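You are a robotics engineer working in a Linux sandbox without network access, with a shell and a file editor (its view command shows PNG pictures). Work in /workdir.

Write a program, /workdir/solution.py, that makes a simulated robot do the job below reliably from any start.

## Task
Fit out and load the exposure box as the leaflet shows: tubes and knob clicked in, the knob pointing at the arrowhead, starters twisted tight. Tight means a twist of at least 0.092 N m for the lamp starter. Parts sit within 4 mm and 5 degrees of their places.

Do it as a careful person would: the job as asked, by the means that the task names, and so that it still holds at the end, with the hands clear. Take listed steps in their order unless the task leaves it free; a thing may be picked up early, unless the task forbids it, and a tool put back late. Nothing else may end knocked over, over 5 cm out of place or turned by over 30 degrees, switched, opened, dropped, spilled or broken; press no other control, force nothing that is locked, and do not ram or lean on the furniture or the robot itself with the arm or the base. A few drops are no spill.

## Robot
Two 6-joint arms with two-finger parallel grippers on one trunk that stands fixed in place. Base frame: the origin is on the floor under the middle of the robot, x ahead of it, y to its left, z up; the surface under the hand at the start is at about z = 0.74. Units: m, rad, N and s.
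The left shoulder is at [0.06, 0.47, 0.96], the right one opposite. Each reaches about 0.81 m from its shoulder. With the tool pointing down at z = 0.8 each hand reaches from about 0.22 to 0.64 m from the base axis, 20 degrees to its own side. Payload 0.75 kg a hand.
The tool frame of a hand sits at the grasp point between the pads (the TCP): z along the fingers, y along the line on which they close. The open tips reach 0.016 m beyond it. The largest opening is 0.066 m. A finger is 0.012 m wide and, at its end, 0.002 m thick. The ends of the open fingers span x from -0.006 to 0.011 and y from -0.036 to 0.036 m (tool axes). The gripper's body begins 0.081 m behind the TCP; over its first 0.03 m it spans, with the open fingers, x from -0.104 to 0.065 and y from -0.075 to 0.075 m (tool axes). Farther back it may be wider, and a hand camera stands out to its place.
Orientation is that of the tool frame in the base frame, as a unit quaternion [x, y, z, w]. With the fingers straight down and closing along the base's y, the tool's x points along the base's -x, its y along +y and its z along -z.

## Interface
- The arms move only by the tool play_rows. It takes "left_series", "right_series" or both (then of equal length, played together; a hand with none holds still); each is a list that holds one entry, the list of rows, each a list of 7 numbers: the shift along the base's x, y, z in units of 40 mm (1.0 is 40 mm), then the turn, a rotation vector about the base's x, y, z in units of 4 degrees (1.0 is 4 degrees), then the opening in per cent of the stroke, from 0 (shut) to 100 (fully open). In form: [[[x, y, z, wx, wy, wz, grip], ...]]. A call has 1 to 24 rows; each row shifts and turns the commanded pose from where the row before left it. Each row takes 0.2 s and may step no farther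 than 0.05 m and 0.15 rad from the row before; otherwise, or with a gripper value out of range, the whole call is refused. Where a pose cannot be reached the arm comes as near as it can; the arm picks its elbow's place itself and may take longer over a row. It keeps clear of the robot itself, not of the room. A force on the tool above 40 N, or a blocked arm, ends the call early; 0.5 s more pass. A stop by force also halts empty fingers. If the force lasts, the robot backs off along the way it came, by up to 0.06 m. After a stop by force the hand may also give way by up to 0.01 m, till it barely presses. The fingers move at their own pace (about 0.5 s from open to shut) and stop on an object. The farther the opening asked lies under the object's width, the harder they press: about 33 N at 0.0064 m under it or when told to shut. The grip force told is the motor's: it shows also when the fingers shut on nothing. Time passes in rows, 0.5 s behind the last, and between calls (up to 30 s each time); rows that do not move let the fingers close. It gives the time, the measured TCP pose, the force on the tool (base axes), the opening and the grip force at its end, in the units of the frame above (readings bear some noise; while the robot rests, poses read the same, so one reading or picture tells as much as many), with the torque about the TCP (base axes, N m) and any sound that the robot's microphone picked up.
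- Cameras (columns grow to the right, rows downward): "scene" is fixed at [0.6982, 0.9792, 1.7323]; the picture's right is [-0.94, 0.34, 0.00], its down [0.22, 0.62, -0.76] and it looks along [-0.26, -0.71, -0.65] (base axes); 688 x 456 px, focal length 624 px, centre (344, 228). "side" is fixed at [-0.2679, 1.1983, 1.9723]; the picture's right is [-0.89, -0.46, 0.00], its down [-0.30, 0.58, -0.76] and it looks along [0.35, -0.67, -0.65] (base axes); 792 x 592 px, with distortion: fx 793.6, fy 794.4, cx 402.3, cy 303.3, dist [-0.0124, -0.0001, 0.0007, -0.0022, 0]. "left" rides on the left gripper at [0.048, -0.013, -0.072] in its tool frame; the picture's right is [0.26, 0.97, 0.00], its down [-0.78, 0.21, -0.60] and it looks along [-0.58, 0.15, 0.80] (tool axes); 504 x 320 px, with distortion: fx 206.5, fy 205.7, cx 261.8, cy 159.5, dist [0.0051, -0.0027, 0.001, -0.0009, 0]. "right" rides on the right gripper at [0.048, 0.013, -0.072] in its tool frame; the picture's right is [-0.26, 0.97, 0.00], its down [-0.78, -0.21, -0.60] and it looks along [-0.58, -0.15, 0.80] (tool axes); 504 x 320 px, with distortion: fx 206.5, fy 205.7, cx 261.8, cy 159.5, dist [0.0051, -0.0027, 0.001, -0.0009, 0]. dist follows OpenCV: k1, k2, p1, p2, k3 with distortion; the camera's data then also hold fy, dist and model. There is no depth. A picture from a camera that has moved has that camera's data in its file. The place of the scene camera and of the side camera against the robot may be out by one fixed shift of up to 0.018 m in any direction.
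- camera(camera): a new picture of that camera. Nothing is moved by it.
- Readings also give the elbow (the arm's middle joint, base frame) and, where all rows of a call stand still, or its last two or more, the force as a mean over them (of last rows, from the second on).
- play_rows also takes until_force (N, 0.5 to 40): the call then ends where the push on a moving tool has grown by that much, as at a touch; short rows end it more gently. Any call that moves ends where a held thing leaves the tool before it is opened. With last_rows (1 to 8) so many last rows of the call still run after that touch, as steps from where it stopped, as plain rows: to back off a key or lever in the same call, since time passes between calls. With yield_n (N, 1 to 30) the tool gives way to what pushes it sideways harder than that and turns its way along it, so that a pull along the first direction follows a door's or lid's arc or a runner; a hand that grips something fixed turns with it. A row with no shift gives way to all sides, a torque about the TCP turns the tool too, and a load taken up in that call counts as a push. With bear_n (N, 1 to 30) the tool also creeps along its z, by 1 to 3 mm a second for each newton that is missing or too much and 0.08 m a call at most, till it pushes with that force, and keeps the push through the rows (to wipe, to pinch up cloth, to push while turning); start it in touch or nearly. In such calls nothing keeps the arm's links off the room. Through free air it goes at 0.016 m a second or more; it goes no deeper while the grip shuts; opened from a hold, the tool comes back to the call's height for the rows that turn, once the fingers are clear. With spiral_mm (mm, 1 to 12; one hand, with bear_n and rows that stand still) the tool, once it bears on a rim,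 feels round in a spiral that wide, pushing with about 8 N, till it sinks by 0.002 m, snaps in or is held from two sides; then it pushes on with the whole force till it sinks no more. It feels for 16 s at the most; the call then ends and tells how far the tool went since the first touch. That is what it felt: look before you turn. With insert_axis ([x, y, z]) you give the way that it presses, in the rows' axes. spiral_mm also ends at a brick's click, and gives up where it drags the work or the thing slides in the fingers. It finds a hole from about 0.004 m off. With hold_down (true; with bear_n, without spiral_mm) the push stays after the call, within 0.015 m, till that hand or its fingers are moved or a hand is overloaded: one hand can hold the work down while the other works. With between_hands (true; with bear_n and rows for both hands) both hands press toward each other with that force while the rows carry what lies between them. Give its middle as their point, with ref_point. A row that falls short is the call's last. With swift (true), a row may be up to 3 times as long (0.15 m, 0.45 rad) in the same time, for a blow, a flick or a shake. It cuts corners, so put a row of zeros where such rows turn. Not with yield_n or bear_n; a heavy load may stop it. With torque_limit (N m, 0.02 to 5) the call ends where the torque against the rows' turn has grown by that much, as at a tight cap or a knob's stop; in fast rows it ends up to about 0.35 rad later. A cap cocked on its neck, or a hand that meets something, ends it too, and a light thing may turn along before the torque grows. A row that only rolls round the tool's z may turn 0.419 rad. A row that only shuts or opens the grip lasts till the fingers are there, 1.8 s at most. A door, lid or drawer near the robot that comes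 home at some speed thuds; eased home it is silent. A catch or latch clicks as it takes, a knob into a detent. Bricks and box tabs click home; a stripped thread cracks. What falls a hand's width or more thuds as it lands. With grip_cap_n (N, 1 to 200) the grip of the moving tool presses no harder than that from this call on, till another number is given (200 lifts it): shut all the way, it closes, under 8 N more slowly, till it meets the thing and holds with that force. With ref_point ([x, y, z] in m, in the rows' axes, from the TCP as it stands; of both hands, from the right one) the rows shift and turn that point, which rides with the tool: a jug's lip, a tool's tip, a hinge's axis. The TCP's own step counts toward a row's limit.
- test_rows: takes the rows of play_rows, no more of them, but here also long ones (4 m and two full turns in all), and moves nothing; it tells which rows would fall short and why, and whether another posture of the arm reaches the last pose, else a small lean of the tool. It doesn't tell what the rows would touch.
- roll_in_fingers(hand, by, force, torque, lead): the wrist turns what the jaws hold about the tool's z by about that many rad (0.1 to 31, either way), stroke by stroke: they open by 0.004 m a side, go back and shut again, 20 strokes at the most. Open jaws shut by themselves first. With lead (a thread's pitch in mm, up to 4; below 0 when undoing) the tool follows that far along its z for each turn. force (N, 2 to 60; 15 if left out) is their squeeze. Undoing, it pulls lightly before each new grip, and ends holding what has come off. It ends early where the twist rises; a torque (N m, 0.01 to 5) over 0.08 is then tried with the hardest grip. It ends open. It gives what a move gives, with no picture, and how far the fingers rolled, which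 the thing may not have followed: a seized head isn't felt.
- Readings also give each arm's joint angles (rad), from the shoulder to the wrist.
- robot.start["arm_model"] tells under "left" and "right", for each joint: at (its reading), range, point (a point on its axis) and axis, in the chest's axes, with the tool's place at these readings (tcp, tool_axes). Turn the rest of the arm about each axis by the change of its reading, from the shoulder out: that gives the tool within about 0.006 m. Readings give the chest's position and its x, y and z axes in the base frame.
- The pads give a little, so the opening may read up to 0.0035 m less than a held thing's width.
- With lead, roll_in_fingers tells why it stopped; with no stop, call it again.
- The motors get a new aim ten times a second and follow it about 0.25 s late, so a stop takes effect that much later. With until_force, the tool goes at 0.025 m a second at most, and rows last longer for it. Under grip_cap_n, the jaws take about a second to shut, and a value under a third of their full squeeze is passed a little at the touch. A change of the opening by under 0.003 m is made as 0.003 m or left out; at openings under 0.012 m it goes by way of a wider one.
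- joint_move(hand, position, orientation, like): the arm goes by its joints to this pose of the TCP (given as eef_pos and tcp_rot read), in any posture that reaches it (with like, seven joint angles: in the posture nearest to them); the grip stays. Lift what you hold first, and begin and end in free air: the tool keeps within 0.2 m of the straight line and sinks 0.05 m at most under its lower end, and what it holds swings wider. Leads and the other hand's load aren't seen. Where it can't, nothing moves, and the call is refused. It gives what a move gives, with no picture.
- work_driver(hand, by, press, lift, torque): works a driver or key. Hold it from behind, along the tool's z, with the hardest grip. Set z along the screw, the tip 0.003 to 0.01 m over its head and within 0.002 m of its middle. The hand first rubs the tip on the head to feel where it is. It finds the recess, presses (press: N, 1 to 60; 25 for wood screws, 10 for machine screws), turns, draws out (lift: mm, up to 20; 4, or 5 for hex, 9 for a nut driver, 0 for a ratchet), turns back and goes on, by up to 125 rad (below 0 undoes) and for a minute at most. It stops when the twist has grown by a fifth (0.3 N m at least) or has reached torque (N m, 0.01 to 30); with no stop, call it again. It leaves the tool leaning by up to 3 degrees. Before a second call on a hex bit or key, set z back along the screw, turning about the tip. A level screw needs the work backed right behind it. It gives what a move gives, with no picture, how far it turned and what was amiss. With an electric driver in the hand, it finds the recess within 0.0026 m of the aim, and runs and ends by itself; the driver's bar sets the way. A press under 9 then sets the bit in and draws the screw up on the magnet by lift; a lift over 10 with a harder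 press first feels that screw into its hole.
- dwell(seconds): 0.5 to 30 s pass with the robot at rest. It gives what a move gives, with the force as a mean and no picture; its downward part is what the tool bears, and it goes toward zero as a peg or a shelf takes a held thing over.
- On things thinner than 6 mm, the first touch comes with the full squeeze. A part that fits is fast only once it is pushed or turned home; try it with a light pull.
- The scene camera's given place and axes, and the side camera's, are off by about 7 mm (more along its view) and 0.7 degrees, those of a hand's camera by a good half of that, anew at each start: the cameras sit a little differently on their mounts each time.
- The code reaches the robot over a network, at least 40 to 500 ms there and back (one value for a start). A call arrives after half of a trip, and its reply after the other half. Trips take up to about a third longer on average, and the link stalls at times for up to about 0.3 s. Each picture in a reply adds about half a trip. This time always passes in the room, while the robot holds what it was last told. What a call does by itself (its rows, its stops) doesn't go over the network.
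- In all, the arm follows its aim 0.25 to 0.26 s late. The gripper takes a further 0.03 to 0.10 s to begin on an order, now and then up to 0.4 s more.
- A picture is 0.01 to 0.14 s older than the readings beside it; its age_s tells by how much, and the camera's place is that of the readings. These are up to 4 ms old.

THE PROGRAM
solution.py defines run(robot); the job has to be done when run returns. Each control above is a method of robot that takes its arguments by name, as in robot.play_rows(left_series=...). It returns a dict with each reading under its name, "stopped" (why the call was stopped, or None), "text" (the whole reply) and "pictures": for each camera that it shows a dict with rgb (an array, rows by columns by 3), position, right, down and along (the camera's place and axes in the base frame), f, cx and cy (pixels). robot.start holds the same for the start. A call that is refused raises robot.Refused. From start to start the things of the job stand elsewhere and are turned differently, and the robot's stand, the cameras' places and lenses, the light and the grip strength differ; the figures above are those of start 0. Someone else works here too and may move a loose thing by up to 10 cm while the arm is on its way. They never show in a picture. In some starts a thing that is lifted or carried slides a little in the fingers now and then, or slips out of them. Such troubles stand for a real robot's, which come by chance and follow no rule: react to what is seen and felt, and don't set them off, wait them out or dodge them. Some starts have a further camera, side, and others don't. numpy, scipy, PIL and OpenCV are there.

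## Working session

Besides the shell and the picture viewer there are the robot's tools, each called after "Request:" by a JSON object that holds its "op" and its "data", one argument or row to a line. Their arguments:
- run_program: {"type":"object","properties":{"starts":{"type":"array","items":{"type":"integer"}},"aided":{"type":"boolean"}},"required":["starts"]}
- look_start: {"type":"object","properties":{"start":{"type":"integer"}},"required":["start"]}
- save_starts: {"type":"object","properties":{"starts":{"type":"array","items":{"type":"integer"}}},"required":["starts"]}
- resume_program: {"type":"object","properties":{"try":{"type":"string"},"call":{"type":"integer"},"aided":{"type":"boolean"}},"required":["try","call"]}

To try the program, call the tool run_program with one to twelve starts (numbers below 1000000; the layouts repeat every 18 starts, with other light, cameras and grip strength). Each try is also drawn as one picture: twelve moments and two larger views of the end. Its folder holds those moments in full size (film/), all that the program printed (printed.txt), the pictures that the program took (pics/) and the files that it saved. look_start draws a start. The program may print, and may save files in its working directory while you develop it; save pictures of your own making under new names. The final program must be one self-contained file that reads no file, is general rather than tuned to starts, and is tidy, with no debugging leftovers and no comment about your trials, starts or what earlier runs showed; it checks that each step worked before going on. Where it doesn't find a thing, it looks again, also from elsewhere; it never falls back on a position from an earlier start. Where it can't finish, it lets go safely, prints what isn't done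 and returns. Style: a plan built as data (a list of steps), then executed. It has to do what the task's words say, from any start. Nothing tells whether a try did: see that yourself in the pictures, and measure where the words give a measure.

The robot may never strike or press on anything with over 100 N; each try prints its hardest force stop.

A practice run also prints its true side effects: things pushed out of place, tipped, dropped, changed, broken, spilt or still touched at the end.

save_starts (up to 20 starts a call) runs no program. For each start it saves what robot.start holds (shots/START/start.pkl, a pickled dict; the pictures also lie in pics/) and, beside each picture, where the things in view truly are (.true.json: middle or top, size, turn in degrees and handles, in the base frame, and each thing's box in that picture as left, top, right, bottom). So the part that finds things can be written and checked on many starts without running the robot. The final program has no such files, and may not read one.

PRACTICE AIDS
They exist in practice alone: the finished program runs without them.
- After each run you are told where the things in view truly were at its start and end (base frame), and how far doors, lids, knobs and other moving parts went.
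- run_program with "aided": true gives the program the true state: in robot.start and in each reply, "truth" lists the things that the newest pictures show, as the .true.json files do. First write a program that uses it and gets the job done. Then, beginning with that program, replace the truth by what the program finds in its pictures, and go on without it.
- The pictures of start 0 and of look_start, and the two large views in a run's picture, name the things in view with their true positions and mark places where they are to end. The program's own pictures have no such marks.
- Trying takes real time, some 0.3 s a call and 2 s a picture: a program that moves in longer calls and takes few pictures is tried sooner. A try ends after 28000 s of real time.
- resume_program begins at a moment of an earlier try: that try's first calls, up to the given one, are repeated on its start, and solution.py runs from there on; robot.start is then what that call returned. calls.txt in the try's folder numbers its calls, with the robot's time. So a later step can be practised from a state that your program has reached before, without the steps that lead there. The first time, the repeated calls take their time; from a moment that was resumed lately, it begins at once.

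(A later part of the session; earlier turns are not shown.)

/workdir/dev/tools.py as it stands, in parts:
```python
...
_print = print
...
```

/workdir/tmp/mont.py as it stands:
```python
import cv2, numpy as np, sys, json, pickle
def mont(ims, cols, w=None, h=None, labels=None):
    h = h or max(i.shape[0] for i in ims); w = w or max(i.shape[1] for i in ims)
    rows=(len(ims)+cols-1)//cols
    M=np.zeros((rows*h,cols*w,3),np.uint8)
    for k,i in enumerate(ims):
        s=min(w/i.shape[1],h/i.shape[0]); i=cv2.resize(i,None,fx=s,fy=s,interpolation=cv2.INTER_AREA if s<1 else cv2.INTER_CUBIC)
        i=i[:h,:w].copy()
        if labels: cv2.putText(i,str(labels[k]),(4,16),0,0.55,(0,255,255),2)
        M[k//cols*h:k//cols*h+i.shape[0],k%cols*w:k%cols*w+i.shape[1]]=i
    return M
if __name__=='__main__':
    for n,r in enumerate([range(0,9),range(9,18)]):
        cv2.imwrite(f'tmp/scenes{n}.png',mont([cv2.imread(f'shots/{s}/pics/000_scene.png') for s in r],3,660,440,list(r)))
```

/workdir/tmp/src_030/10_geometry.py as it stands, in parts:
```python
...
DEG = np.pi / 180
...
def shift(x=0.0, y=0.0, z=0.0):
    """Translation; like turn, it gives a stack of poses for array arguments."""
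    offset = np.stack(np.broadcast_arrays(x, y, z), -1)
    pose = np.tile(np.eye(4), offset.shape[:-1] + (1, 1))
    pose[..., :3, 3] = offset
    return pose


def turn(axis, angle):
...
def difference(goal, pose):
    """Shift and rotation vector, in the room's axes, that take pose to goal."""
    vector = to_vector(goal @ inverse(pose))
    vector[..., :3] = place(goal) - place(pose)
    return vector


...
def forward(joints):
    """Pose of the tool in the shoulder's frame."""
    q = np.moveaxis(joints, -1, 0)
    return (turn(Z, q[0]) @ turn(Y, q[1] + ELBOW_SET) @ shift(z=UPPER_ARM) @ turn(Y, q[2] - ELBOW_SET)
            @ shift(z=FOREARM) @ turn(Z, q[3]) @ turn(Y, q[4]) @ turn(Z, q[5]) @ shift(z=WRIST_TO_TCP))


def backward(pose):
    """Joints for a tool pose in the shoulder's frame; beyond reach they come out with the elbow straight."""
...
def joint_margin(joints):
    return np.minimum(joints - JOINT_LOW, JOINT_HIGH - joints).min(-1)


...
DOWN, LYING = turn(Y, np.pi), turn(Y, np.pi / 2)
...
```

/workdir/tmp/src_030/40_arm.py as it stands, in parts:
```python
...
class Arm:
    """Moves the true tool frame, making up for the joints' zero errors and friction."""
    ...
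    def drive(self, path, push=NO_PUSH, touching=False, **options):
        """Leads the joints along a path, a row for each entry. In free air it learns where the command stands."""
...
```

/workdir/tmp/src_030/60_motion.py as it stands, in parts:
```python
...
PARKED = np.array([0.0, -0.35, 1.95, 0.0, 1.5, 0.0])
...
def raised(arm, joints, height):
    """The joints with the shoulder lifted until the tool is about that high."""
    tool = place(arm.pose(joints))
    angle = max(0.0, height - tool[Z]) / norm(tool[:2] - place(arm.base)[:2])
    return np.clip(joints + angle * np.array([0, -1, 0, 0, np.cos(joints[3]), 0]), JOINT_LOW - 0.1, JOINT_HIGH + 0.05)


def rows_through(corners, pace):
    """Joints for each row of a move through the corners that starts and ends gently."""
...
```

```bash
cd /workdir; cat src/80_handling.py src/85_fitting.py src/88_plan.py src/90_main.py
```

```text
# ---------------------------------------------------------------------------------------------------------------
# Taking, carrying and leaving things
# ---------------------------------------------------------------------------------------------------------------

HOVER = 50.0
BETWEEN_PADS = shift(PAD_MIDDLE, 0, 9)


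def carried(arm):
    """The held thing as it stands in the room."""
    return Thing(arm.held.kind, arm.pose() @ arm.held.pose)


def above(arm, goal):
    return carried(arm).pose[Z, 3] - goal[Z, 3]


def fit_between_pads(view, thing, pads):
    """The pose of a held thing, which may have slid or swung between the pads."""
    shape = LANDMARKS.get(thing.kind, thing.shape)
    if thing.kind == 'glass' and (pose := by_the_print(view, thing.pose, [Y, Z])) is not None:
        return fit(view, shape, pose, (1.5, 0.3, 2, 0.025, 0.02, 0.005), pads, (), (4, 3, 2.5))[0]
    lever = norm(thing.middle - place(pads)) + thing.shape.radius
    swings = pads @ turn(Y, np.array([-2, -1, 1, 2]) * min(5 / lever, 0.12)) @ inverse(pads)
    starts = np.vstack([shift(z=[0, -3, -6, -9]), shift(*np.outer(pads[:3, X], [-5, 5])), swings]) @ thing.pose
    fits = [fit(view, shape, pose, (2.5, 0.3, 1, 0.008, 2 / lever, 0.01), pads, (), (10, 6, 4, 3, 2.5))
            for pose in starts]
    merits = np.array([(met - 0.15).sum() * max(0.1, 0.5 + agreement(view, shape, pose)[0][0]) for pose, met in fits])
    pose = fits[merits.argmax() if merits.max() > 1.3 * merits[0] + 3 else 0][0]
    return pose @ turn(Z, line_angle(view, pose)) if thing.kind == 'knob' else pose


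def look_in_hand(arm):
    """Takes a picture and finds in it how the thing lies between the fingers."""
    if not has_hold(arm):
        raise Setback(f'the {arm.held.kind} is not between the fingers')
    view = arm.view()
    arm.held.pose = inverse(arm.pose()) @ fit_between_pads(view, carried(arm), arm.pose() @ BETWEEN_PADS)
    return view


def resists_pull(arm):
    """Tries with a light pull whether what the fingers grip is fast, and gives way again if it is."""
    start = arm.pose()
    arm.glide(lifted(start, 9), 5, touching=True)
    fast = arm.pose()[Z, 3] < start[Z, 3] + 3.5
    if fast:
        arm.glide(start, touching=True)
    return fast


def let_go(arm, room, spare):
    """Opens the fingers and draws them up; gives the thing."""
    thing = carried(arm)
    arm.grip(arm.grasp.width + spare)
    arm.held = None
    room.things.append(thing)
    arm.glide(lifted(arm.pose(), HOVER))
    return thing


def lift_out(arm, room):
    """Lifts the held thing, unless it is fast in the box; tells whether it came.

    On the table, what is heavy and far out is drawn in too.
    """
    thing, tool = carried(arm), arm.pose()
    in_the_box = room.over_the_box(thing.middle)
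    arm.fast = in_the_box and thing.kind in ('tube', 'starter', 'knob') and resists_pull(arm)
    if not arm.fast:
        inward = 0 if in_the_box else max(arm.overload(tool, thing.kind, thing.middle) + 15, 0)
        arm.glide(shift(*inward * unit(place(arm.base)[:2] - place(tool)[:2]), 25) @ tool)
    return not arm.fast


def hover(arms, room, leg):
    """Brings the open hand above the thing; gives its picture."""
    make_way(arms, room, leg.arm)
    leg.arm.grasp, leg.arm.opening = leg.grasp, leg.grasp.opening
    travel(leg.arm, room, leg.arm.solve(lifted(leg.tool, HOVER)))
    return leg.arm.view()


def close_on(arm, room, thing, tool):
    """Comes down around the thing and grips it."""
    room.misses.append(tool)
    arm.glide(lifted(tool, 24))
    arm.settle(lifted(tool, 24), tolerance=1.3)
    if arm.glide(tool, 8, touching=True)['stopped'] or arm.pose()[Z, 3] > tool[Z, 3] + 5:
        raise Setback(f'the fingers met something at the {thing.kind}')
    arm.grip(0)
    if not has_hold(arm):
        room.things = room.things if thing.fitted else room.besides(thing)
        raise Setback(f'the fingers did not shut on the {thing.kind}')
    room.things.remove(thing)
    miss = to_vector(inverse(arm.pose()) @ tool) * (1, 0, 1, 0, 1, 0)
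    arm.held, arm.clicked = Thing(thing.kind, from_vector(miss) @ inverse(arm.grasp.pose)), False
    room.misses.pop()
    arm.source = tool @ inverse(arm.grasp.pose)


def set_down(arm, room, pose):
    """Leaves the held thing at this pose, on a level."""
    travel(arm, room, arm.solve(lifted(pose @ inverse(arm.held.pose), 30)))
    look_in_hand(arm)
    tool = pose @ inverse(arm.held.pose)
    arm.glide(lifted(tool, 8))
    if 'out of reach' in arm.glide(lifted(tool, -2), 4, touching=True)['text'] and above(arm, pose) > 6:
        room.misses.append(tool)
        raise Setback(f'the arm does not get low enough to set the {arm.held.kind} down')
    arm.relax()
    thing = let_go(arm, room, arm.grasp.opening - arm.grasp.width)
    thing.pose = shift(*(place(thing.pose) - place(pose))[:2]) @ pose
    room.lost[thing.kind] = thing.middle
    return thing


def put_aside(arms, arm, room):
    """Sets the held thing down where it was taken or, if that was in the box, on the table if there is room."""
    thing, pose = carried(arm), arm.source
    if room.over_the_box(place(pose)) and len(places := resting_places(arms, room, thing, pose)):
        costs, tools = grasp_costs(arm, room, thing, places, arm.grasp, arm.grasp.opening)
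        if np.isfinite(costs.min()):
            pose = tools[costs.argmin()] @ inverse(arm.grasp.pose)
    set_down(arm, room, pose)


def choose(arms, room, kind, goal, begun):
    """A loose thing of the kind and its next leg: the one that is under way, else the nearest that can be taken."""
    look_for(arms, room, [kind], room.lost.get(kind), 6 if room.loose(kind) else None)
    if not room.loose(kind):
        raise Failure(f'no {kind} was found')
    for thing in sorted(room.loose(kind), key=lambda thing: norm(thing.middle - begun)):
        room.lost[kind] = thing.middle
        if leg := next_leg(arms, room, thing, goal):
            return thing, leg
    raise Setback(f'no grasp takes a {kind} to its place')


def fetch(arms, room, kind, goal):
    """Ends with a thing of the kind in a hand that can take it to the goal; gives that arm and the goal as gripped."""
    begun = place(goal)
    for _ in range(10):
        thing, leg = choose(arms, room, kind, goal, begun)
        arm, planned, begun = leg.arm, thing.pose, thing.middle
        room.update(hover(arms, room, leg), [kind], thing)
        tool = thing.pose @ inverse(planned) @ leg.tool
        change = difference(tool, leg.tool)
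        if thing not in room.things or norm(change[:3]) > 8 or norm(change[3:]) > 0.15:
            continue
        close_on(arm, room, thing, tool)
        if not lift_out(arm, room) and norm(difference(leg.end, arm.source) * np.repeat([1, 15], 3)) > 9:
            raise Setback(f'the {kind} is stuck')
        if leg.last:
            return arm, leg.end
        begun = set_down(arm, room, leg.end).middle
    raise Setback(f'the {kind} could not be brought')
# ---------------------------------------------------------------------------------------------------------------
# Putting the parts in their places
# ---------------------------------------------------------------------------------------------------------------

TIGHT_READING = 0.16
RUB_REACH, RUB_PUSH = 2.0, 2.0
PAD_PLAY = 2.2
# Looks at the loaded box that have its panel in sight: x, y and heading in degrees, in its own frame.
LAST_LOOKS = [(0, 55, 90), (-30, -10, 180), (0, -55, 270)]
# Offsets from the aim at which a part is tried, one after the other, till it slips into its guide.
FEELING = [(radius * np.cos(2.4 * k), radius * np.sin(2.4 * k)) for k, radius in enumerate(np.linspace(0, 2.2, 18))]
# How far a part may seem off its place: sideways and in height in mm, tilted and turned in degrees.
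LIMITS = {'tube': (6, 6, 15, np.inf), 'starter': (6, 6, 15, np.inf), 'knob': (6, 6, 15, 4.5), 'glass': (3, 4, 3.5, 2.5),
          'screen': (2.6, 4, 3.5, 2.5), 'pad': (2.4, 4, 3.5, 1.6), 'weight': (4, 8, 10, np.inf)}
LEEWAY = np.array([1.2, 0, 0, 2])


@dataclass
class Step:
    """An action that leaves a part of a kind at a pose in the frame of its base.

    The part meets its guide at the entry height above that pose and slides down to the rest height; finish ends it.
    """
    name: str
    action: object
    kind: str
    base: str
    pose: np.ndarray
    entry: float = 0.0
    rest: float = 0.0
    finish: object = None

    @property
    def fastened(self):
        return self.finish in (click_in, twist_tight)


def goal_of(room, step):
    return room.fitted(step.base).pose @ step.pose


def as_seen(view, room, arm, base):
    """How the picture has the base moved from where it is known: that is what is left of the arm's errors."""
    others = room.besides(base) + ([carried(arm)] if arm.held else [])
    spread = (2, 2, 1.5, 0.005, 0.005, 0.008 if base is room.box else 0.02)
    return fit(view, base.shape, base.pose, spread, view.pose, others, (7, 4, 3, 2.5))[0] @ inverse(base.pose)


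def sinks_in(arm, step, aim, tool):
    """Lowers the held part by stages for as long as it follows; tells whether it got well into its guide."""
    well_in = (step.entry + 2 * step.rest) / 3
    for height in np.unique(np.maximum(step.entry - np.array([5, 12, np.inf]), step.rest - 1.5))[::-1]:
        arm.glide(lifted(tool, height), 4, touching=True)
        if above(arm, aim) > max(height + 2.5, well_in):
            arm.glide(arm.pose(), push=-9 * UP)
        if above(arm, aim) > height + 2.5:
            break
    return above(arm, aim) < well_in


def lower_into(arm, room, step, goal):
    """Brings the held part down into its guide, feeling around for it; gives the goal as the arm has it."""
    lowest = shift(z=arm.held.shape.corners[0, Z]) if step.kind != 'tube' else shift()
    travel(arm, room, arm.solve(lifted(goal @ inverse(arm.held.pose), step.entry + 22)))
    for x, y in FEELING:
        arm.glide(lifted(goal @ inverse(arm.held.pose), step.entry + 6))
        aim = as_seen(look_in_hand(arm), room, arm, room.fitted(step.base)) @ goal
        tool = shift(x, y) @ aim @ inverse(arm.held.pose)
        centres, radii = hand_spheres(arm.gap)
        if joint_margin(arm.solve(tool)) < -0.1 or room.clearance(transform(tool, centres), radii) < -3:
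            raise Setback(f'the hand cannot take the {step.kind} to its place as it lies in the fingers')
        arm.settle(lifted(tool, step.entry + 5), place(arm.held.pose @ lowest))
        if step.finish is rub_in or sinks_in(arm, step, aim, tool):
            return aim
    raise Setback(f'the {step.kind} did not go into its place')


def lay_in(arm, room, aim):
    """Lets go of a part that its guide holds in place."""
    arm.relax()
    return let_go(arm, room, 8), True


def centre_in(arm, room, aim):
    """Eases a part that has play in its seat off the bottom, centres it and lets go."""
    arm.glide(lifted(arm.pose(), 2), touching=True)
    arm.settle(lifted(aim, above(arm, aim)) @ inverse(arm.held.pose), place(arm.held.pose), 0.7)
    return let_go(arm, room, 8), True


def rub_in(arm, room, aim):
    """Lowers a part into a seat too shallow to be felt and moves it around, so that it drops off the rim."""
    tool = lifted(aim, -1) @ inverse(arm.held.pose)
    arm.glide(tool, 4, touching=True)
    for way in np.array([(1, 1, 0), (-1, -1, 0), (1, -1, 0), (-1, 1, 0)]) @ aim[:3, :3].T:
        arm.glide(shift(*RUB_REACH * way) @ tool, 2, push=RUB_PUSH * way)
    arm.glide(tool, 2, touching=True)
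    return lay_in(arm, room, aim)


def push_till_click(arm, tool):
    for force in 14, 21, 26, 30:
        halfway = shift(*(place(arm.pose()) - place(tool))[:2] / 2) @ tool
        if arm.clicked or arm.glide(halfway, 3, push=-force * UP)['stopped']:
            break
    arm.relax()


def click_in(arm, room, aim):
    """Pushes the part home while it is held, and with the fingertips if it slides in them."""
    push_till_click(arm, aim @ inverse(arm.held.pose))
    thing = let_go(arm, room, 7)
    if not arm.fast:
        tips = np.array([PAD_MIDDLE, 0, 16])
        top = place(aim) * (1, 1, 0) + UP * transform(aim, thing.shape.points)[:, Z].max()
        tool = shift(*top - place(arm.pose() @ shift(*tips))) @ arm.pose()
        arm.grip(7 if thing.kind == 'tube' else 12)
        arm.settle(lifted(tool, 10), tips)
        arm.glide(lifted(tool, 2), 4, touching=True)
        push_till_click(arm, tool)
        arm.glide(lifted(arm.pose(), HOVER))
    return thing, arm.fast


def twisting_stroke(arm, room, thing):
    """The longest run of tool poses, 4 degrees apart, that turn a starter clockwise with a fairly upright tool."""
    tools = thing.pose @ turn(Z, -circle(90)) @ np.array([[grasp.pose] for grasp in GRASPS['starter'][:len(TILTS)]])
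    joints = arm.solve(tools)
    centres, radii = hand_spheres(30)
    usable = (joint_margin(joints) > 0.02) & (room.clearance(transform(tools, centres), radii, [thing]) > 1)
    usable &= np.abs(joints - np.roll(joints, -1, 1)).max(-1) < 0.3
    runs = np.cumprod([np.roll(usable, -k, 1) for k in range(36)], 0).sum(0)
    merit = runs - 0.45 * np.abs(TILTS)[:, None] - 0.5 * norm(joints - arm.joints) - 100 * (runs < 4)
    tilt, first = np.unravel_index(merit.argmax(), merit.shape)
    return np.roll(tools[tilt], -first, 0)[:runs[tilt, first] + 1]


def twist_tight(arm, room, aim):
    """Turns the starter, stroke by stroke, well beyond its quarter turn, till the fingers slip on it at its stop.

    The stop shows in the twist at the wrist or, failing that, in that the starter resists a pull.
    """
    arm.relax()
    thing = let_go(arm, room, 12)
    thing.pose, degrees, signs = aim, 0, 0
    stroke = twisting_stroke(arm, room, thing)
    while degrees < 260 and signs < 2 and len(stroke) > 3:
        travel(arm, room, arm.solve(lifted(stroke[0], 30)))
        tools = as_seen(arm.view(), room, arm, room.box) @ stroke
        arm.settle(lifted(tools[0], 22), place(BETWEEN_PADS), 1.0)
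        arm.glide(tools[0], 8, touching=True)
        arm.grip(0)
        if not has_hold(arm):
            raise Setback('the starter is not in its socket')
        tools = tools[1:]
        while len(tools) and signs < 2:
            part, tools = np.split(tools, [max(3, (124 - degrees) // 4)])
            arm.drive(arm.solve(part[::-2][::-1]), push=-5 * UP)
            degrees += 4 * len(part)
            twist = abs(arm.torque @ arm.pose()[:3, Z])
            signs += degrees >= 124 and (twist > TIGHT_READING or degrees > 200 and resists_pull(arm))
        arm.grip(33)
        arm.glide(lifted(arm.pose(), 30))
    arm.glide(lifted(arm.pose(), 20))
    return thing, signs >= 2


def misfit(arm, room, base, thing, goal, view):
    """The shift and turn by which the picture has a part off its place on its base."""
    moved, others = as_seen(view, room, arm, base), room.besides(thing)
    results = [scored_fit(view, thing.kind, pose, (3, 3, 2, 0.02, 0.02, 0.08), None, others, (9, 6, 4, 3, 2.5))
               for pose in (moved @ goal, thing.pose)]
    pose, score, _ = max(results, key=lambda result: result[1])
    if score < 0.5 * LOOKS[thing.kind].enough:
        raise Setback(f'the {thing.kind} does not show in its place')
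    thing.pose = inverse(moved) @ pose
    return difference(thing.pose, goal)


def over_the_well(room, pose):
    """The pose, at its own height, centred on the box's well and squared with it."""
    well = room.box.pose @ shift(y=WELL_Y)
    offset = to_vector(inverse(well) @ pose)
    return well @ shift(z=offset[Z]) @ turn(Z, np.pi * np.rint(offset[5] / np.pi))


def is_off(kind, error, leeway):
    """Whether an error is too large. The leeway, from 0 to 1, eases the check toward the task's limits."""
    measures = np.abs([norm(error[:2]), error[2], norm(error[3:5]) / DEG, error[5] / DEG])
    return (measures > LIMITS[kind] + leeway * LEEWAY).any()


def put_in(arms, room, step, leeway):
    """Fetches a part, puts it in its place and checks it there."""
    arm, goal = fetch(arms, room, step.kind, goal_of(room, step))
    drift = np.eye(4) if arm.fast else lower_into(arm, room, step, goal) @ inverse(goal)
    if step.finish is centre_in:
        goal = over_the_well(room, goal)
    thing, done = step.finish(arm, room, drift @ goal)
    room.lost[step.kind] = thing.middle
    view = (leeway or not step.fastened) and look(arm, room, thing.middle, 140 if step.fastened else 210)
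    error = misfit(arm, room, room.fitted(step.base), thing, goal, view or arm.view())
    if not done:
        raise Setback(f'the {step.kind} is not fast')
    if is_off(step.kind, error, leeway):
        raise Setback(f'the {step.kind} is {norm(error[:3]):.1f} mm and {norm(error[3:]) / DEG:.1f} degrees off')
    thing.pose, thing.fitted = goal if step.fastened else displaced(goal, error * ON_THE_LEVEL), True


def push_home(arm, room, aim, base_error):
    """Pushes the base back with the part that lies in it, by going beyond the aim by their play; then centres that."""
    beyond = shift(*np.clip(-2 * base_error[:2], -PAD_PLAY, PAD_PLAY)) @ aim
    arm.settle(beyond @ inverse(arm.held.pose), place(arm.held.pose), 0.7)
    part, _ = centre_in(arm, room, aim)
    part.fitted = True


def true_up(arms, room, step, leeway):
    """Checks from three sides that a loaded part and its base are still centred; if not, draws them back."""
    box, part = room.box.pose, room.fitted(step.kind)
    stack = part, room.fitted(step.base)
    arm, goals = handiest(arms, room, part.middle), [over_the_well(room, thing.pose) for thing in stack]
    views = [look(arm, room, place(box @ shift(x, y, 60)), 220, to_vector(box)[5] + heading * DEG) or arm.view()
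             for x, y, heading in LAST_LOOKS]
    errors = ON_THE_LEVEL * np.mean([[misfit(arm, room, room.box, thing, goal, view) for view in views]
                                     for thing, goal in zip(stack, goals)], 1)
    for thing, goal, error in zip(stack, goals, errors):
        thing.pose = displaced(goal, error)
    if any(is_off(step.kind, error, leeway) for error in errors):
        if leg := next_leg(arms, room, part, part.pose):
            seen = as_seen(hover(arms, room, leg), room, leg.arm, part)
            close_on(leg.arm, room, part, seen @ leg.tool)
            push_home(leg.arm, room, displaced(leg.arm.source, -errors[0]), errors[1])
        raise Setback(f'the {step.kind} or the {step.base} was {norm(errors[:, :2]).max():.1f} mm off')


def clear_hands(arms, room):
    """Leaves the hands empty and clear; what is still held goes back to the table."""
    for arm in arms:
        if arm.held and has_hold(arm) and lift_out(arm, room):
            put_aside(arms, arm, room)
        elif not is_parked(arm):
            if arm.held:
                room.lost[arm.held.kind], arm.held = carried(arm).middle, None
            arm.grip(max(arm.gap + 10, 30))
            arm.glide(lifted(arm.pose(), 40))
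ATTEMPTS = 7
ALONG_Y = turn(Z, np.pi / 2) @ LYING
PLAN = [
    *(Step(f'tube {number}', put_in, 'tube', 'box', shift(x, WELL_Y, 22) @ ALONG_Y, 17, 1.5, click_in)
      for number, x in enumerate(CLIP_XS[::-1], 1)),
    *(Step(f'starter {number}', put_in, 'starter', 'box', shift(x, SOCKET_Y, 40.5), 12, 0.5, twist_tight)
      for number, x in enumerate(SOCKET_XS[::-1], 1)),
    Step('knob', put_in, 'knob', 'box', shift(*SHAFT, 34.8), 10, 1.5, click_in),
    Step('glass', put_in, 'glass', 'box', shift(0, WELL_Y, LEDGE_Z), 5.5, 0, rub_in),
    Step('screen', put_in, 'screen', 'box', shift(0, WELL_Y, LEDGE_Z + PANE_Z), 13, 0, centre_in),
    Step('pad', put_in, 'pad', 'screen', shift(z=2), 26, 0, centre_in),
    *(Step(f'weight {number}', put_in, 'weight', 'pad', shift(0, y, 21), 29, 0, lay_in)
      for number, y in enumerate((PIN_Y, -PIN_Y), 1)),
    Step('centring', true_up, 'pad', 'screen', shift(z=2)),
]
def persist(arms, room, step):
    """Carries out a step, starting over after each setback."""
    for attempt in range(ATTEMPTS):
        try:
            if attempt:
                clear_hands(arms, room)
                take_stock(arms, room, step.kind, goal_of(room, step))
            return step.action(arms, room, step, min(attempt / 4, 1))
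        except Setback as setback:
            print(f'{step.name}, attempt {attempt + 1}: {setback}')
    raise Failure(f'gave up on {step.name}')


def run(robot):
    arms, room, waiting = [Arm(robot, 'left'), Arm(robot, 'right')], Room(), list(PLAN)
    try:
        survey(arms, room)
        while waiting:
            persist(arms, room, waiting[0])
            print(f'{waiting.pop(0).name}: done')
    except Exception as trouble:
        print(f'Stopped: {trouble}. Not done: {", ".join(step.name for step in waiting)}.')
    try:
        clear_hands(arms, room)
        make_way(arms, room)
    except Exception as trouble:
        print(f'The arms are not parked: {trouble}.')
```

```bash
cd /workdir; cat dev/e25.py; cat tmp/t113.py; cat tmp/t110.py; cat build.sh; cat dev/all.py
```

```text
def main(robot):
    arms = [Arm(robot, 'left'), Arm(robot, 'right')]
    for arm in arms:
        arm.drive(rows_through([arm.joints, raised(arm, arm.joints, 300), raised(arm, PARKED, 300)], 38))
    rng = np.random.default_rng(int(1e4 * abs(robot.start['left_eef_pos'][0]))); out = []
    while len(out) < 450:
        arm = arms[len(out) % 2]
        a, tl = rng.uniform(0, 2 * np.pi), 58 * DEG * rng.uniform() ** 0.6
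        P = shift(rng.uniform(330, 720), 0, -220 + rng.choice([rng.uniform(10, 110), rng.uniform(10, 330)])) @ turn(Z, a) @ turn(Y, tl) @ turn(Z, rng.uniform(0, 2 * np.pi)) @ DOWN
        q = backward(P)
        if joint_margin(q) < 0.02: continue
        yaws = -arm.outward * np.linspace(0.75, 1.55, 21)
        Q = np.tile(q, (21, 1)); Q[:, 0] = yaws
        path = np.vstack([np.linspace(arm.aim, Q[0], 5)[:-1], Q])
        poses = forward(path); steps = difference(poses[1:], poses[:-1]) / np.repeat([40, 4 * DEG], 3)
        try: t = robot._r.test_rows(**{f'{arm.side}_series': [[[*s.tolist(), 50] for s in steps]]})['text']
        except robot.Refused as e: t = 'REFUSED ' + str(e)
        out.append((arm.side, path[1:], arm.base, t))
        if len(out) % 50 == 0: _pk.dump(out, open('sweeps.pkl', 'wb'))
    for o in out[:5]: _print(o[3][:200])
exec(open('/workdir/dev/lib.py').read())
D=[]
for k in range(3): D+=pickle.load(open(f'/workdir/runs/029_start{k}/sweeps.pkl','rb'))
base=D[1][2]; TB=[]
for n,(side,path,b,t) in enumerate(D):
    m=re.search(r'short: rows? ([\d, ]+).*?short by ([\d.]+) m',t)
    if not m: continue
    first=int(re.findall(r'\d+',m[1])[0])
    if first<5: continue
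    q=path[first-1].copy()
    if side=='left': q=q*[-1,1,1,-1,1,-1]
    r=norm(place(forward(q))[:2]); q[0]-=min(1000*float(m[2])/r,0.04)
    TB.append(base@forward(q))
TB=np.array(TB); pickle.dump(TB,open('/workdir/tmp/tb.pkl','wb')); print(len(TB))
c,r=hand_spheres(33)
def dist(P,x0=170,z0=78):
    a,b=P[...,0]-x0,P[...,2]-z0
    return np.hypot(np.maximum(a,0),np.maximum(b,0))+np.minimum(np.maximum(a,b),0)
d=dist(transform(TB,c))-r
k=d.argmin(1); cl=d.min(1)
for g in np.unique(k):
    s=k==g
    if s.sum()>3: print(g,c[g].round(),r[g],s.sum(),np.percentile(cl[s],[0,25,50,75,100]).round())
exec(open('/workdir/dev/lib.py').read())
np.set_printoptions(precision=2)
for run in sorted(os.listdir('/workdir/runs')):
    try: log=load(run)
    except Exception: continue
    for i,e in enumerate(log):
        n,kw,r,t=e if len(e)==4 else (*e,{})
        if 'would meet' in r.get('text',''):
            l=[x for x in r['text'].split('\n') if 'would meet' in x][0]
            print(run,i,t.get('step'),t.get('stack',[])[-4:-2],t.get('side'),t.get('joints'),place(t['pose']).round() if 'pose' in t else '',l[l.index('would meet'):][:140])
#!/bin/bash
# build.sh [dev files]  -> solution.py ; without an argument the final program
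cd /workdir
files=$(ls src/[1-9]*.py); if [ -n "$1" ]; then files="$files dev/tools.py $*"; fi
python - $files <<'P'
import sys
open('solution.py','w').write('\n\n\n'.join(open(f).read().strip('\n') for f in sys.argv[1:])+'\n')
P
python -c "import ast;ast.parse(open('/workdir/solution.py').read())" && wc -l solution.py
# whole program, logged
```

```bash
cd /workdir; cat dev/tools.py; cat tmp/t121.py; cat dev/lib.py | head -80
```

```text
# development only
import pickle as _pk, time as _time, sys as _sys, traceback as _tb
np.set_printoptions(precision=0, suppress=True, linewidth=200, legacy="1.25")
def _callers():
    f, out = _sys._getframe(2), []
    while f:
        if f.f_code.co_name not in ('g', 'call', '<lambda>', '<module>'): out.append(f.f_code.co_name)
        if f.f_code.co_name == 'run': break
        f = f.f_back
    return out[::-1]
class Rec:
    def __init__(s, robot):
        s._r = robot; s.start = robot.start; s.Refused = robot.Refused; s.step = 'survey'; s.room = None
        s.log = [('start', {}, s._strip(robot.start), {})]; s.time = 0; s.first = 0; Rec.me = s
    def _strip(s, r):
        r = dict(r)
        if r.get('pictures'): r['pictures'] = {c: {k: v for k, v in p.items() if k != 'rgb'} for c, p in r['pictures'].items()}
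        return r
    def __getattr__(s, name):
        f = getattr(s._r, name)
        def call(**kw):
            r = f(**kw); s.log.append((name, kw, s._strip(r), dict(step=s.step, stack=_callers(), cpu=_time.process_time()))); s.time = r.get('time_s', s.time); return r
        return call
    def tag(s, **kw): s.log[-1][3].update(kw)
    def note(s, *a): s.log[-1][3].setdefault('notes', []).append(' '.join(map(str, a)))
    def save(s): _pk.dump(s.log, open('log.pkl', 'wb'))
def _wrap(cls, name, after):
    f = getattr(cls, name)
    def g(s, *a, **k):
        r = f(s, *a, **k); after(s, r, *a, **k); return r
    setattr(cls, name, g)
def _after(name, after):
    f = globals()[name]
    def g(*a, **k):
        r = f(*a, **k); after(r, *a, **k); return r
    globals()[name] = g
def _things(room): return room and [(t.kind, t.pose, t.fitted) for t in room.things]
_wrap(Arm, 'view', lambda s, v: s.robot.tag(side=s.side, joints=s.joints, gap=s.gap, pose=v.pose, mount=s.mount, zero=s.zero, base=s.base, cast=v.cast, held=s.held and (s.held.kind, s.held.pose), things=_things(s.robot.room)))
_wrap(Arm, 'command', lambda s, r, aims, **k: s.robot.tag(side=s.side, joints=s.joints, aim=s.aim, aims=np.array(aims), pose=s.pose(), held=s.held and (s.held.kind, s.held.pose)))
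_wrap(Arm, 'drive', lambda s, r, path, push=NO_PUSH, **k: s.robot.tag(path=np.array(path), push=push, goal=s.pose(path[-1])))
_wrap(Room, '__init__', lambda s, r: setattr(Rec.me, 'room', s))
_wrap(Room, 'update', lambda s, r, *a, **k: Rec.me.tag(things_after=_things(s)))
_wrap(Setback, '__init__', lambda s, r, text: Rec.me.note('SETBACK', text))
_after('look_in_hand', lambda v, arm: Rec.me.tag(held_after=arm.held.pose))
_after('as_seen', lambda M, view, room, arm, base: Rec.me.tag(as_seen=M))
_after('misfit', lambda r, *a: (Rec.me.note('misfit', *np.round(r[:3], 1), '|', *np.round(r[3:] / DEG, 1)), Rec.me.tag(misfit=r, goal=a[4], thing=(a[3].kind, a[3].pose))))
_after('follow_box', lambda r, room, view: (Rec.me.note('box', *np.round(place(room.box.pose)[:2], 1)), Rec.me.tag(box=room.box.pose)))
_after('next_leg', lambda l, arms, room, thing, *a: Rec.me.note('leg', l and (l.arm.side, GRASPS[thing.kind].index(l.grasp), l.grasp.width, round(angle_between(l.tool[:3, Z], -UP) / DEG), place(thing.pose), place(l.end), l.last)))
def true_pose(t):
    c = np.array(t['centre']) * 1000 - [0, 0, 740]; a = t['yaw'] * DEG; n = t['name']
    kind = next(k for k in ('box', 'leaflet', 'rest', 'tube', 'starter', 'knob', 'glass', 'screen', 'pad', 'weight', '') if k in n)
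    if kind == 'tube' or kind == 'starter' and 60 < t['tilt'] < 120: return kind, shift(*c) @ turn(Z, a) @ LYING
    if kind == 'starter': return kind, shift(*c) @ turn(Y, t['tilt'] * DEG)
    if kind == 'leaflet': return kind, shift(c[0], c[1], 0) @ turn(Z, a + 90 * DEG) @ shift(x=-96.5) @ turn(Y, 36 * DEG)
    return kind, shift(c[0], c[1], c[2] - 500 * t['size'][2]) @ turn(Z, a + 90 * DEG)
def extra(r):
    return [l for l in r['text'].split('\n') if l and not l.startswith(('left_', 'right_', 'time_s', 'chest', 'left joints', 'right joints'))]
def checkpoint(robot, name, arms, room):
    n = len(robot.log) - 1 + robot.first
    _pk.dump((n, [{k: (v.__dict__ if isinstance(v, (Thing, Grasp)) else v) for k, v in a.__dict__.items() if k != 'robot'} for a in arms], {k: ([t.__dict__ for t in v] if k == 'things' else v) for k, v in room.__dict__.items()}), open(f'ck_{n}_{name.replace(" ", "")}.pkl', 'wb'))
    return n
def restore(robot, path):
    robot.first, As, R = _pk.load(open(path, 'rb')); arms = []
    for d in As:
        a = Arm.__new__(Arm); a.__dict__.update(d); a.robot = robot; a.held = a.held and Thing(**a.held); a.grasp = a.grasp and Grasp(**a.grasp); arms.append(a)
    room = Room(); room.__dict__.update(R); room.things = [Thing(**t) for t in room.things]
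    return arms, room
_persist, _run = persist, run
def persist(arms, room, step):
    Rec.me.step = step.name; checkpoint(Rec.me, step.name, arms, room); Rec.me.tag(box=room.box.pose); Rec.me.save()
    return _persist(arms, room, step)
_print = print
def print(*a):
    if not str(a[0]).endswith(': done'): _print(f'[{len(Rec.me.log) - 1}]', *a)
    if str(a[0]).startswith(('Stopped', 'The arms')) and not isinstance(_sys.exc_info()[1], Failure): _print(_tb.format_exc()[-900:])
def run(robot):
    robot = Rec(robot)
    try: globals().get('main', _run)(robot)
    finally: robot.save(); _print('time', robot.time, 'cpu', round(_time.process_time()), 'calls', len(robot.log))
exec(open('/workdir/dev/lib.py').read())
for run in sys.argv[1:]:
    log=load(run); last=None
    for i,(n,kw,r,t) in enumerate(log):
        for x in r.get('truth',[]):
            if 'rest' in x['name']:
                c=np.array(x['centre'])*1000
                if last is None: print(run,x)
                elif norm(c-last)>0.5: print(run,i,t['step'],'>'.join(t['stack'][-5:]),(c-last).round(),x['yaw'])
                last=c
"""loads the sources as one namespace, for offline work"""
import glob as _g, pickle, json, os, time, sys
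sys.path.insert(0,'/workdir/tmp')
for _f in sorted(_g.glob('/workdir/src/[1-8]*.py')): exec(compile(open(_f).read(),_f,'exec'))
from mont import mont
np.set_printoptions(precision=2,suppress=True,linewidth=200)
def load(run): return pickle.load(open(f'/workdir/runs/{run}/log.pkl','rb'))
_maps={}
def picture(run,log,i,cam):
    if run not in _maps:
        m={}
        for c in('left','right','scene','side'):
            files=sorted(_g.glob(f'/workdir/runs/{run}/pics/*_{c}.png'),key=lambda f:int(os.path.basename(f).split('_')[0]))
            idx=[k for k,e in enumerate(log) if c in (e[2].get('pictures') or {})]
            m.update({(k,c):f for k,f in zip(idx[::-1],files[::-1])})
        _maps[run]=m
    return dict(log[i][2]['pictures'][cam],rgb=cv2.imread(_maps[run][i,cam])[:,:,::-1].copy())
def draw(v,items=(),k=2,mask=False,gamma=0.75):
    im=255*(np.clip(v.rgb[:,:,::-1],0,255)/255)**gamma
    if mask: im[...,2]+=60*(1-v.free)
    im=cv2.resize(np.clip(im,0,255).astype(np.uint8),None,fx=k,fy=k,interpolation=cv2.INTER_CUBIC)
    for kind,M in items:
        for p in (visible_edges(v,SHAPES[kind],M,())[1]+0.5)*k-0.5: cv2.circle(im,(int(p[0]*16),int(p[1]*16)),12,(0,0,255),-1,cv2.LINE_AA,4)
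    return im
def show(ims,cols,w,h,labels=None): cv2.imwrite('/workdir/tmp/a.png',mont(ims,cols,w,h,labels) if labels else mont(ims,cols,w,h))
def told(p):
    M=shift(*(np.array(p['position'])*1000-[0,0,740])); M[:3,:3]=Rotation.from_matrix(np.array([p['right'],p['down'],p['along']]).T).as_matrix(); return M
def tcp(r,s):
    M=shift(*(np.array(r[s+'_eef_pos'])*1000-[0,0,740])); M[:3,:3]=Rotation.from_quat(r[s+'_tcp_rot']).as_matrix(); return M
def plot(D,w=420,h=280,title='',dots=False,x=None):
    D=np.asarray(D,float).reshape(len(D),-1); im=np.full((h,w,3),255,np.uint8); lo,hi=min(D.min(),0),max(D.max(),0)+1e-9
    x=np.arange(len(D)) if x is None else np.asarray(x,float); xs=35+(x-x.min())/max(np.ptp(x),1e-9)*(w-45); fy=lambda y:h-12-(y-lo)/(hi-lo)*(h-30)
    st=10**np.floor(np.log10((hi-lo)/2)); st*=2 if (hi-lo)/st>10 else 1
    for y in np.arange(np.ceil(lo/st)*st,hi,st): cv2.line(im,(30,int(fy(y))),(w,int(fy(y))),(215,215,215) if abs(y)>1e-9 else (0,0,0)); cv2.putText(im,f'{y:g}'[:5],(0,int(fy(y))+4),0,.38,(0,0,0))
    for c,d in zip([(0,0,220),(0,160,0),(220,0,0),(0,170,220),(200,0,200),(120,120,120)],D.T):
        P=np.c_[xs,fy(d)].astype(np.int32)
        if dots:
            for p in P: cv2.circle(im,tuple(p),2,c,-1)
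        else: cv2.polylines(im,[P],False,c,1,cv2.LINE_AA)
    cv2.putText(im,f'{title} x:{x.min():.3g}..{x.max():.3g}',(40,12),0,.45,(0,0,0)); return im
exec(open('/workdir/dev/tools.py').read().split('def true_pose')[1].split('def extra')[0].join(['def true_pose','']))
_casts={}
def cast_of(run,log,side):
    if (run,side) not in _casts:
        c=[view_at(run,log,i,0).own_cast() for i in [i for i,e in enumerate(log) if e[0]=='camera' and e[1]['camera']==side][:18]]
        _casts[run,side]=np.median([x for x in c if x is not None],0)
    return _casts[run,side]
def views(run,whats,log=None):
    """(view, tags, true things in the estimated world) with the final calibration"""
    log=log or load(run); cal={t['side']:t['cal'] for _,_,_,t in log if 'cal' in t}
    tb=[true_pose(t)[1] for e in log for t in e[2].get('truth',[]) if 'box' in t['name']][0]; W=views.W=cal["right"][3]@inverse(tb)
    for i,(n,kw,r,t) in enumerate(log):
        if n=='camera' and t.get('what') in whats:
            zero,base,mount=cal[t['side']][:3]; v=View(picture(run,log,i,t['side']),base@forward(t['joints']+zero)@mount,cast_of(run,log,t['side']))
            for side,part in product((-1,1),(np.vstack([FINGER_TIP,FINGER_WAIST,FINGER_ROOT]),KNUCKLE)): v.cover(transform(inverse(mount),on_finger(part,t['gap'],side)))
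            T=[true_pose(x) for x in r['truth']]
            yield v,t,[Thing(k,W@M) for k,M in T if k in SHAPES]
def crop(v,items,k=3,pad=12):
    uv=np.vstack([v.project(transform(M,SHAPES[kd].points)) for kd,M in items]); lo=np.clip(uv.min(0)-pad,0,v.size-8).astype(int)*k; hi=np.clip(uv.max(0)+pad,8,v.size).astype(int)*k
    return draw(v,items,k)[lo[1]:hi[1],lo[0]:hi[0]]
RUNS8=[f'008_start{n}' for n in(0,2,3,6,10,15)]
def layout(k):
    """arms and a room from the truth of a saved start"""
    class R: start=pickle.load(open(f'/workdir/shots/{k}/start.pkl','rb'))
    T={}
    for f in _g.glob(f'/workdir/shots/{k}/pics/*.true.json'):
        for t in json.load(open(f))['things']: T[t['name'],tuple(np.round(t['centre'],2))]=t
    room=Room(); room.things+=[Thing(*true_pose(t)) for t in T.values() if true_pose(t)[0] in SHAPES]
    room.all('box')[0].fitted=True; room.bare=5.*((GRID[...,0]>room.box.pose[0,3]-200)&(abs(GRID[...,1])<650))
    for t in T.values():
        if "rest" in t["name"]: room.covered=9.*(abs(transform(inverse(true_pose(t)[1]),GRID)[...,:2])<52).all(-1)
    return [Arm(R,'left'),Arm(R,'right')],room
def shots_of(run,whats,log=None):
    """(index, view as the program had it, tags, true things in the estimated world)"""
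    log=log or load(run); cal={t['side']:t['cal'] for _,_,_,t in log if 'cal' in t}
    tb=[true_pose(t)[1] for e in log for t in e[2].get('truth',[]) if 'box' in t['name']][0]; W=views.W=cal["right"][3]@inverse(tb)
    for i,(n,kw,r,t) in enumerate(log):
        if n=='camera' and t.get('what') in whats:
            v=View(picture(run,log,i,t['side']),t['pose'],cast_of(run,log,t['side']))
            for side,part in product((-1,1),(np.vstack([FINGER_TIP,FINGER_WAIST,FINGER_ROOT]),KNUCKLE)): v.cover(transform(inverse(t['mount']),on_finger(part,t['gap'],side)))
```

```bash
cd /workdir; cat > dev/e26.py <<'E'
def main(robot):
    arms = [Arm(robot, 'left'), Arm(robot, 'right')]
    for arm in arms:
        arm.drive(rows_through([arm.joints, raised(arm, arm.joints, 300), raised(arm, PARKED, 300)], 38))
    rng = np.random.default_rng(int(1e4 * abs(robot.start['left_eef_pos'][0]))); out = []
    while len(out) < 300:
        arm = arms[len(out) % 2]
        a, tl = rng.uniform(0, 2 * np.pi), 58 * DEG * rng.uniform() ** 0.8
        P = turn(Z, rng.uniform(-0.3, 0.3)) @ shift(np.linspace(330, 150, 19), 0, -220 + rng.uniform(10, 130)) @ turn(Z, a) @ turn(Y, tl) @ turn(Z, rng.uniform(0, 2 * np.pi)) @ DOWN
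        Q = backward(P); ok = np.cumprod(joint_margin(Q) > 0) > 0
        if ok.sum() < 8: continue
        Q = Q[ok]
        path = np.vstack([np.linspace(arm.aim, Q[0], 5)[:-1], Q])
        poses = forward(path); steps = difference(poses[1:], poses[:-1]) / np.repeat([40, 4 * DEG], 3)
        try: t = robot._r.test_rows(**{f'{arm.side}_series': [[[*s.tolist(), 70] for s in steps]]})['text']
        except robot.Refused as e: t = 'REFUSED ' + str(e)
        out.append((arm.side, path[1:], arm.base, t))
        if len(out) % 50 == 0: _pk.dump(out, open('sweeps.pkl', 'wb'))
    for o in out[:5]: _print(o[3][:200])
E
./build.sh dev/e26.py
```

```text
2116 solution.py
```

Request:
{"op": "run_program", "data": {
  "starts": [0,1],
  "aided": true
}}

```text
start 0: the program ran to its end; ended at 46 s after 302 calls; force stops 0; side effects: none; picture: runs/032_start0/film.png
truly, at the start (base frame, m): framed glass middle [0.557, 0.316, 0.749], turned -170.0 degrees; pink coated screen middle [0.288, 0.374, 0.754], turned 105.0 degrees; pressure pad middle [0.236, -0.295, 0.765], turned -94.0 degrees; red ring weight middle [0.486, -0.538, 0.75], turned -110.0 degrees; red ring weight middle [0.26, -0.443, 0.75], turned -105.0 degrees; lamp tube middle [0.445, -0.353, 0.753], turned -111.0 degrees; lamp starter middle [0.312, -0.279, 0.75], turned 87.0 degrees; lamp tube middle [0.478, -0.366, 0.753], turned -111.0 degrees; lamp starter middle [0.353, -0.256, 0.758], turned -60.0 degrees; lamp tube middle [0.61, -0.427, 0.748], turned 88.0 degrees; lamp starter middle [0.374, -0.394, 0.75], turned -162.0 degrees; timer knob middle [0.355, -0.517, 0.748], turned 97.0 degrees; exposure box middle [0.385, -0.049, 0.767], turned -90.0 degrees; tube rest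 middle [0.479, -0.366, 0.746], turned -111.0 degrees; exposure leaflet middle [0.631, -0.058, 0.873], turned -92.0 degrees
truly, at the end (base frame, m): framed glass middle [0.557, 0.316, 0.749], turned -170.0 degrees; pink coated screen middle [0.288, 0.374, 0.754], turned 105.0 degrees; pressure pad middle [0.236, -0.295, 0.765], turned -94.0 degrees; red ring weight middle [0.486, -0.538, 0.75], turned -110.0 degrees; red ring weight middle [0.26, -0.443, 0.75], turned -105.0 degrees; lamp tube middle [0.445, -0.353, 0.753], turned -111.0 degrees; lamp starter middle [0.312, -0.279, 0.75], turned 87.0 degrees; lamp tube middle [0.478, -0.366, 0.753], turned -111.0 degrees; lamp starter middle [0.353, -0.256, 0.758], turned -60.0 degrees; lamp tube middle [0.61, -0.427, 0.748], turned 88.0 degrees; lamp starter middle [0.374, -0.394, 0.75], turned -162.0 degrees; timer knob middle [0.355, -0.517, 0.748], turned 97.0 degrees; tube rest middle [0.479, -0.366, 0.746], turned -111.0 degrees
every row is in reach
right hand would fall short: row 21, 22 (row 21: the arm would meet the robot's body; short by 0.004 m and 0.0 rad; no clear posture reaches the last pose from here; it does with the tool turned by [-
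left hand would fall short: row 22 (row 22: the arm would meet the robot's body; short by 0.009 m and 0.0 rad; no clear posture reaches the last pose from here; it does with the tool turned by [-0.175
right hand would fall short: row 19, 20, 21, 22 (row 19: the arm would meet the robot's body; short by 0.012 m and 0.0 rad; no clear posture reaches the last pose from here)
every row is in reach
time 6.3 cpu 1 calls 3

start 1: the program ran to its end; ended at 149 s after 302 calls; force stops 0; side effects: none; picture: runs/032_start1/film.png
truly, at the start (base frame, m): framed glass middle [0.539, 0.394, 0.749], turned 14.0 degrees; pink coated screen middle [0.288, 0.298, 0.754], turned -114.0 degrees; pressure pad middle [0.252, -0.292, 0.765], turned -92.0 degrees; red ring weight middle [0.253, -0.405, 0.75], turned -91.0 degrees; red ring weight middle [0.388, -0.385, 0.75], turned -72.0 degrees; lamp tube middle [0.45, -0.306, 0.753], turned -90.0 degrees; lamp starter middle [0.529, -0.138, 0.75], turned 102.0 degrees; lamp tube middle [0.486, -0.307, 0.753], turned -90.0 degrees; lamp starter middle [0.454, -0.206, 0.758], turned -117.0 degrees; lamp tube middle [0.632, -0.306, 0.748], turned 110.0 degrees; lamp starter middle [0.386, -0.227, 0.75], turned -9.0 degrees; timer knob middle [0.484, -0.479, 0.748], turned -92.0 degrees; exposure box middle [0.385, 0.001, 0.767], turned -90.0 degrees; tube rest middle [0.487, -0.307, 0.746], turned -90.0 degrees; exposure leaflet middle [0.665, 0.037, 0.873], turned -93.0 degrees
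truly, at the end (base frame, m): framed glass middle [0.539, 0.394, 0.749], turned 14.0 degrees; pink coated screen middle [0.288, 0.298, 0.754], turned -114.0 degrees; pressure pad middle [0.252, -0.292, 0.765], turned -92.0 degrees; red ring weight middle [0.253, -0.405, 0.75], turned -91.0 degrees; red ring weight middle [0.388, -0.385, 0.75], turned -72.0 degrees; lamp tube middle [0.45, -0.306, 0.753], turned -90.0 degrees; lamp starter middle [0.529, -0.138, 0.75], turned 102.0 degrees; lamp tube middle [0.486, -0.307, 0.753], turned -90.0 degrees; lamp starter middle [0.454, -0.206, 0.758], turned -117.0 degrees; lamp tube middle [0.632, -0.306, 0.748], turned 110.0 degrees; lamp starter middle [0.386, -0.227, 0.75], turned -9.0 degrees; timer knob middle [0.484, -0.479, 0.748], turned -92.0 degrees; tube rest middle [0.487, -0.307, 0.746], turned -90.0 degrees
left hand would fall short: row 22 (row 22: the arm would meet the robot's body; short by 0.013 m and 0.0 rad; no clear posture reaches the last pose from here; it does with the tool turned by [-0.367
every row is in reach
left hand would fall short: row 22 (row 22: the arm would meet the robot's body; short by 0.006 m and 0.0 rad; no clear posture reaches the last pose from here; it does with the tool turned by [0.017,
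right hand would fall short: row 12, 13 (row 12: the arm would meet the robot's body; short by 0.01 m and 0.0 rad; no clear posture reaches the last pose from here; it does with the tool turned by [0.
left hand would fall short: row 20, 21, 22 (row 20: the arm would meet the robot's body; short by 0.011 m and 0.0 rad; no clear posture reaches the last pose from here)
time 6.6 cpu 1 calls 3
```

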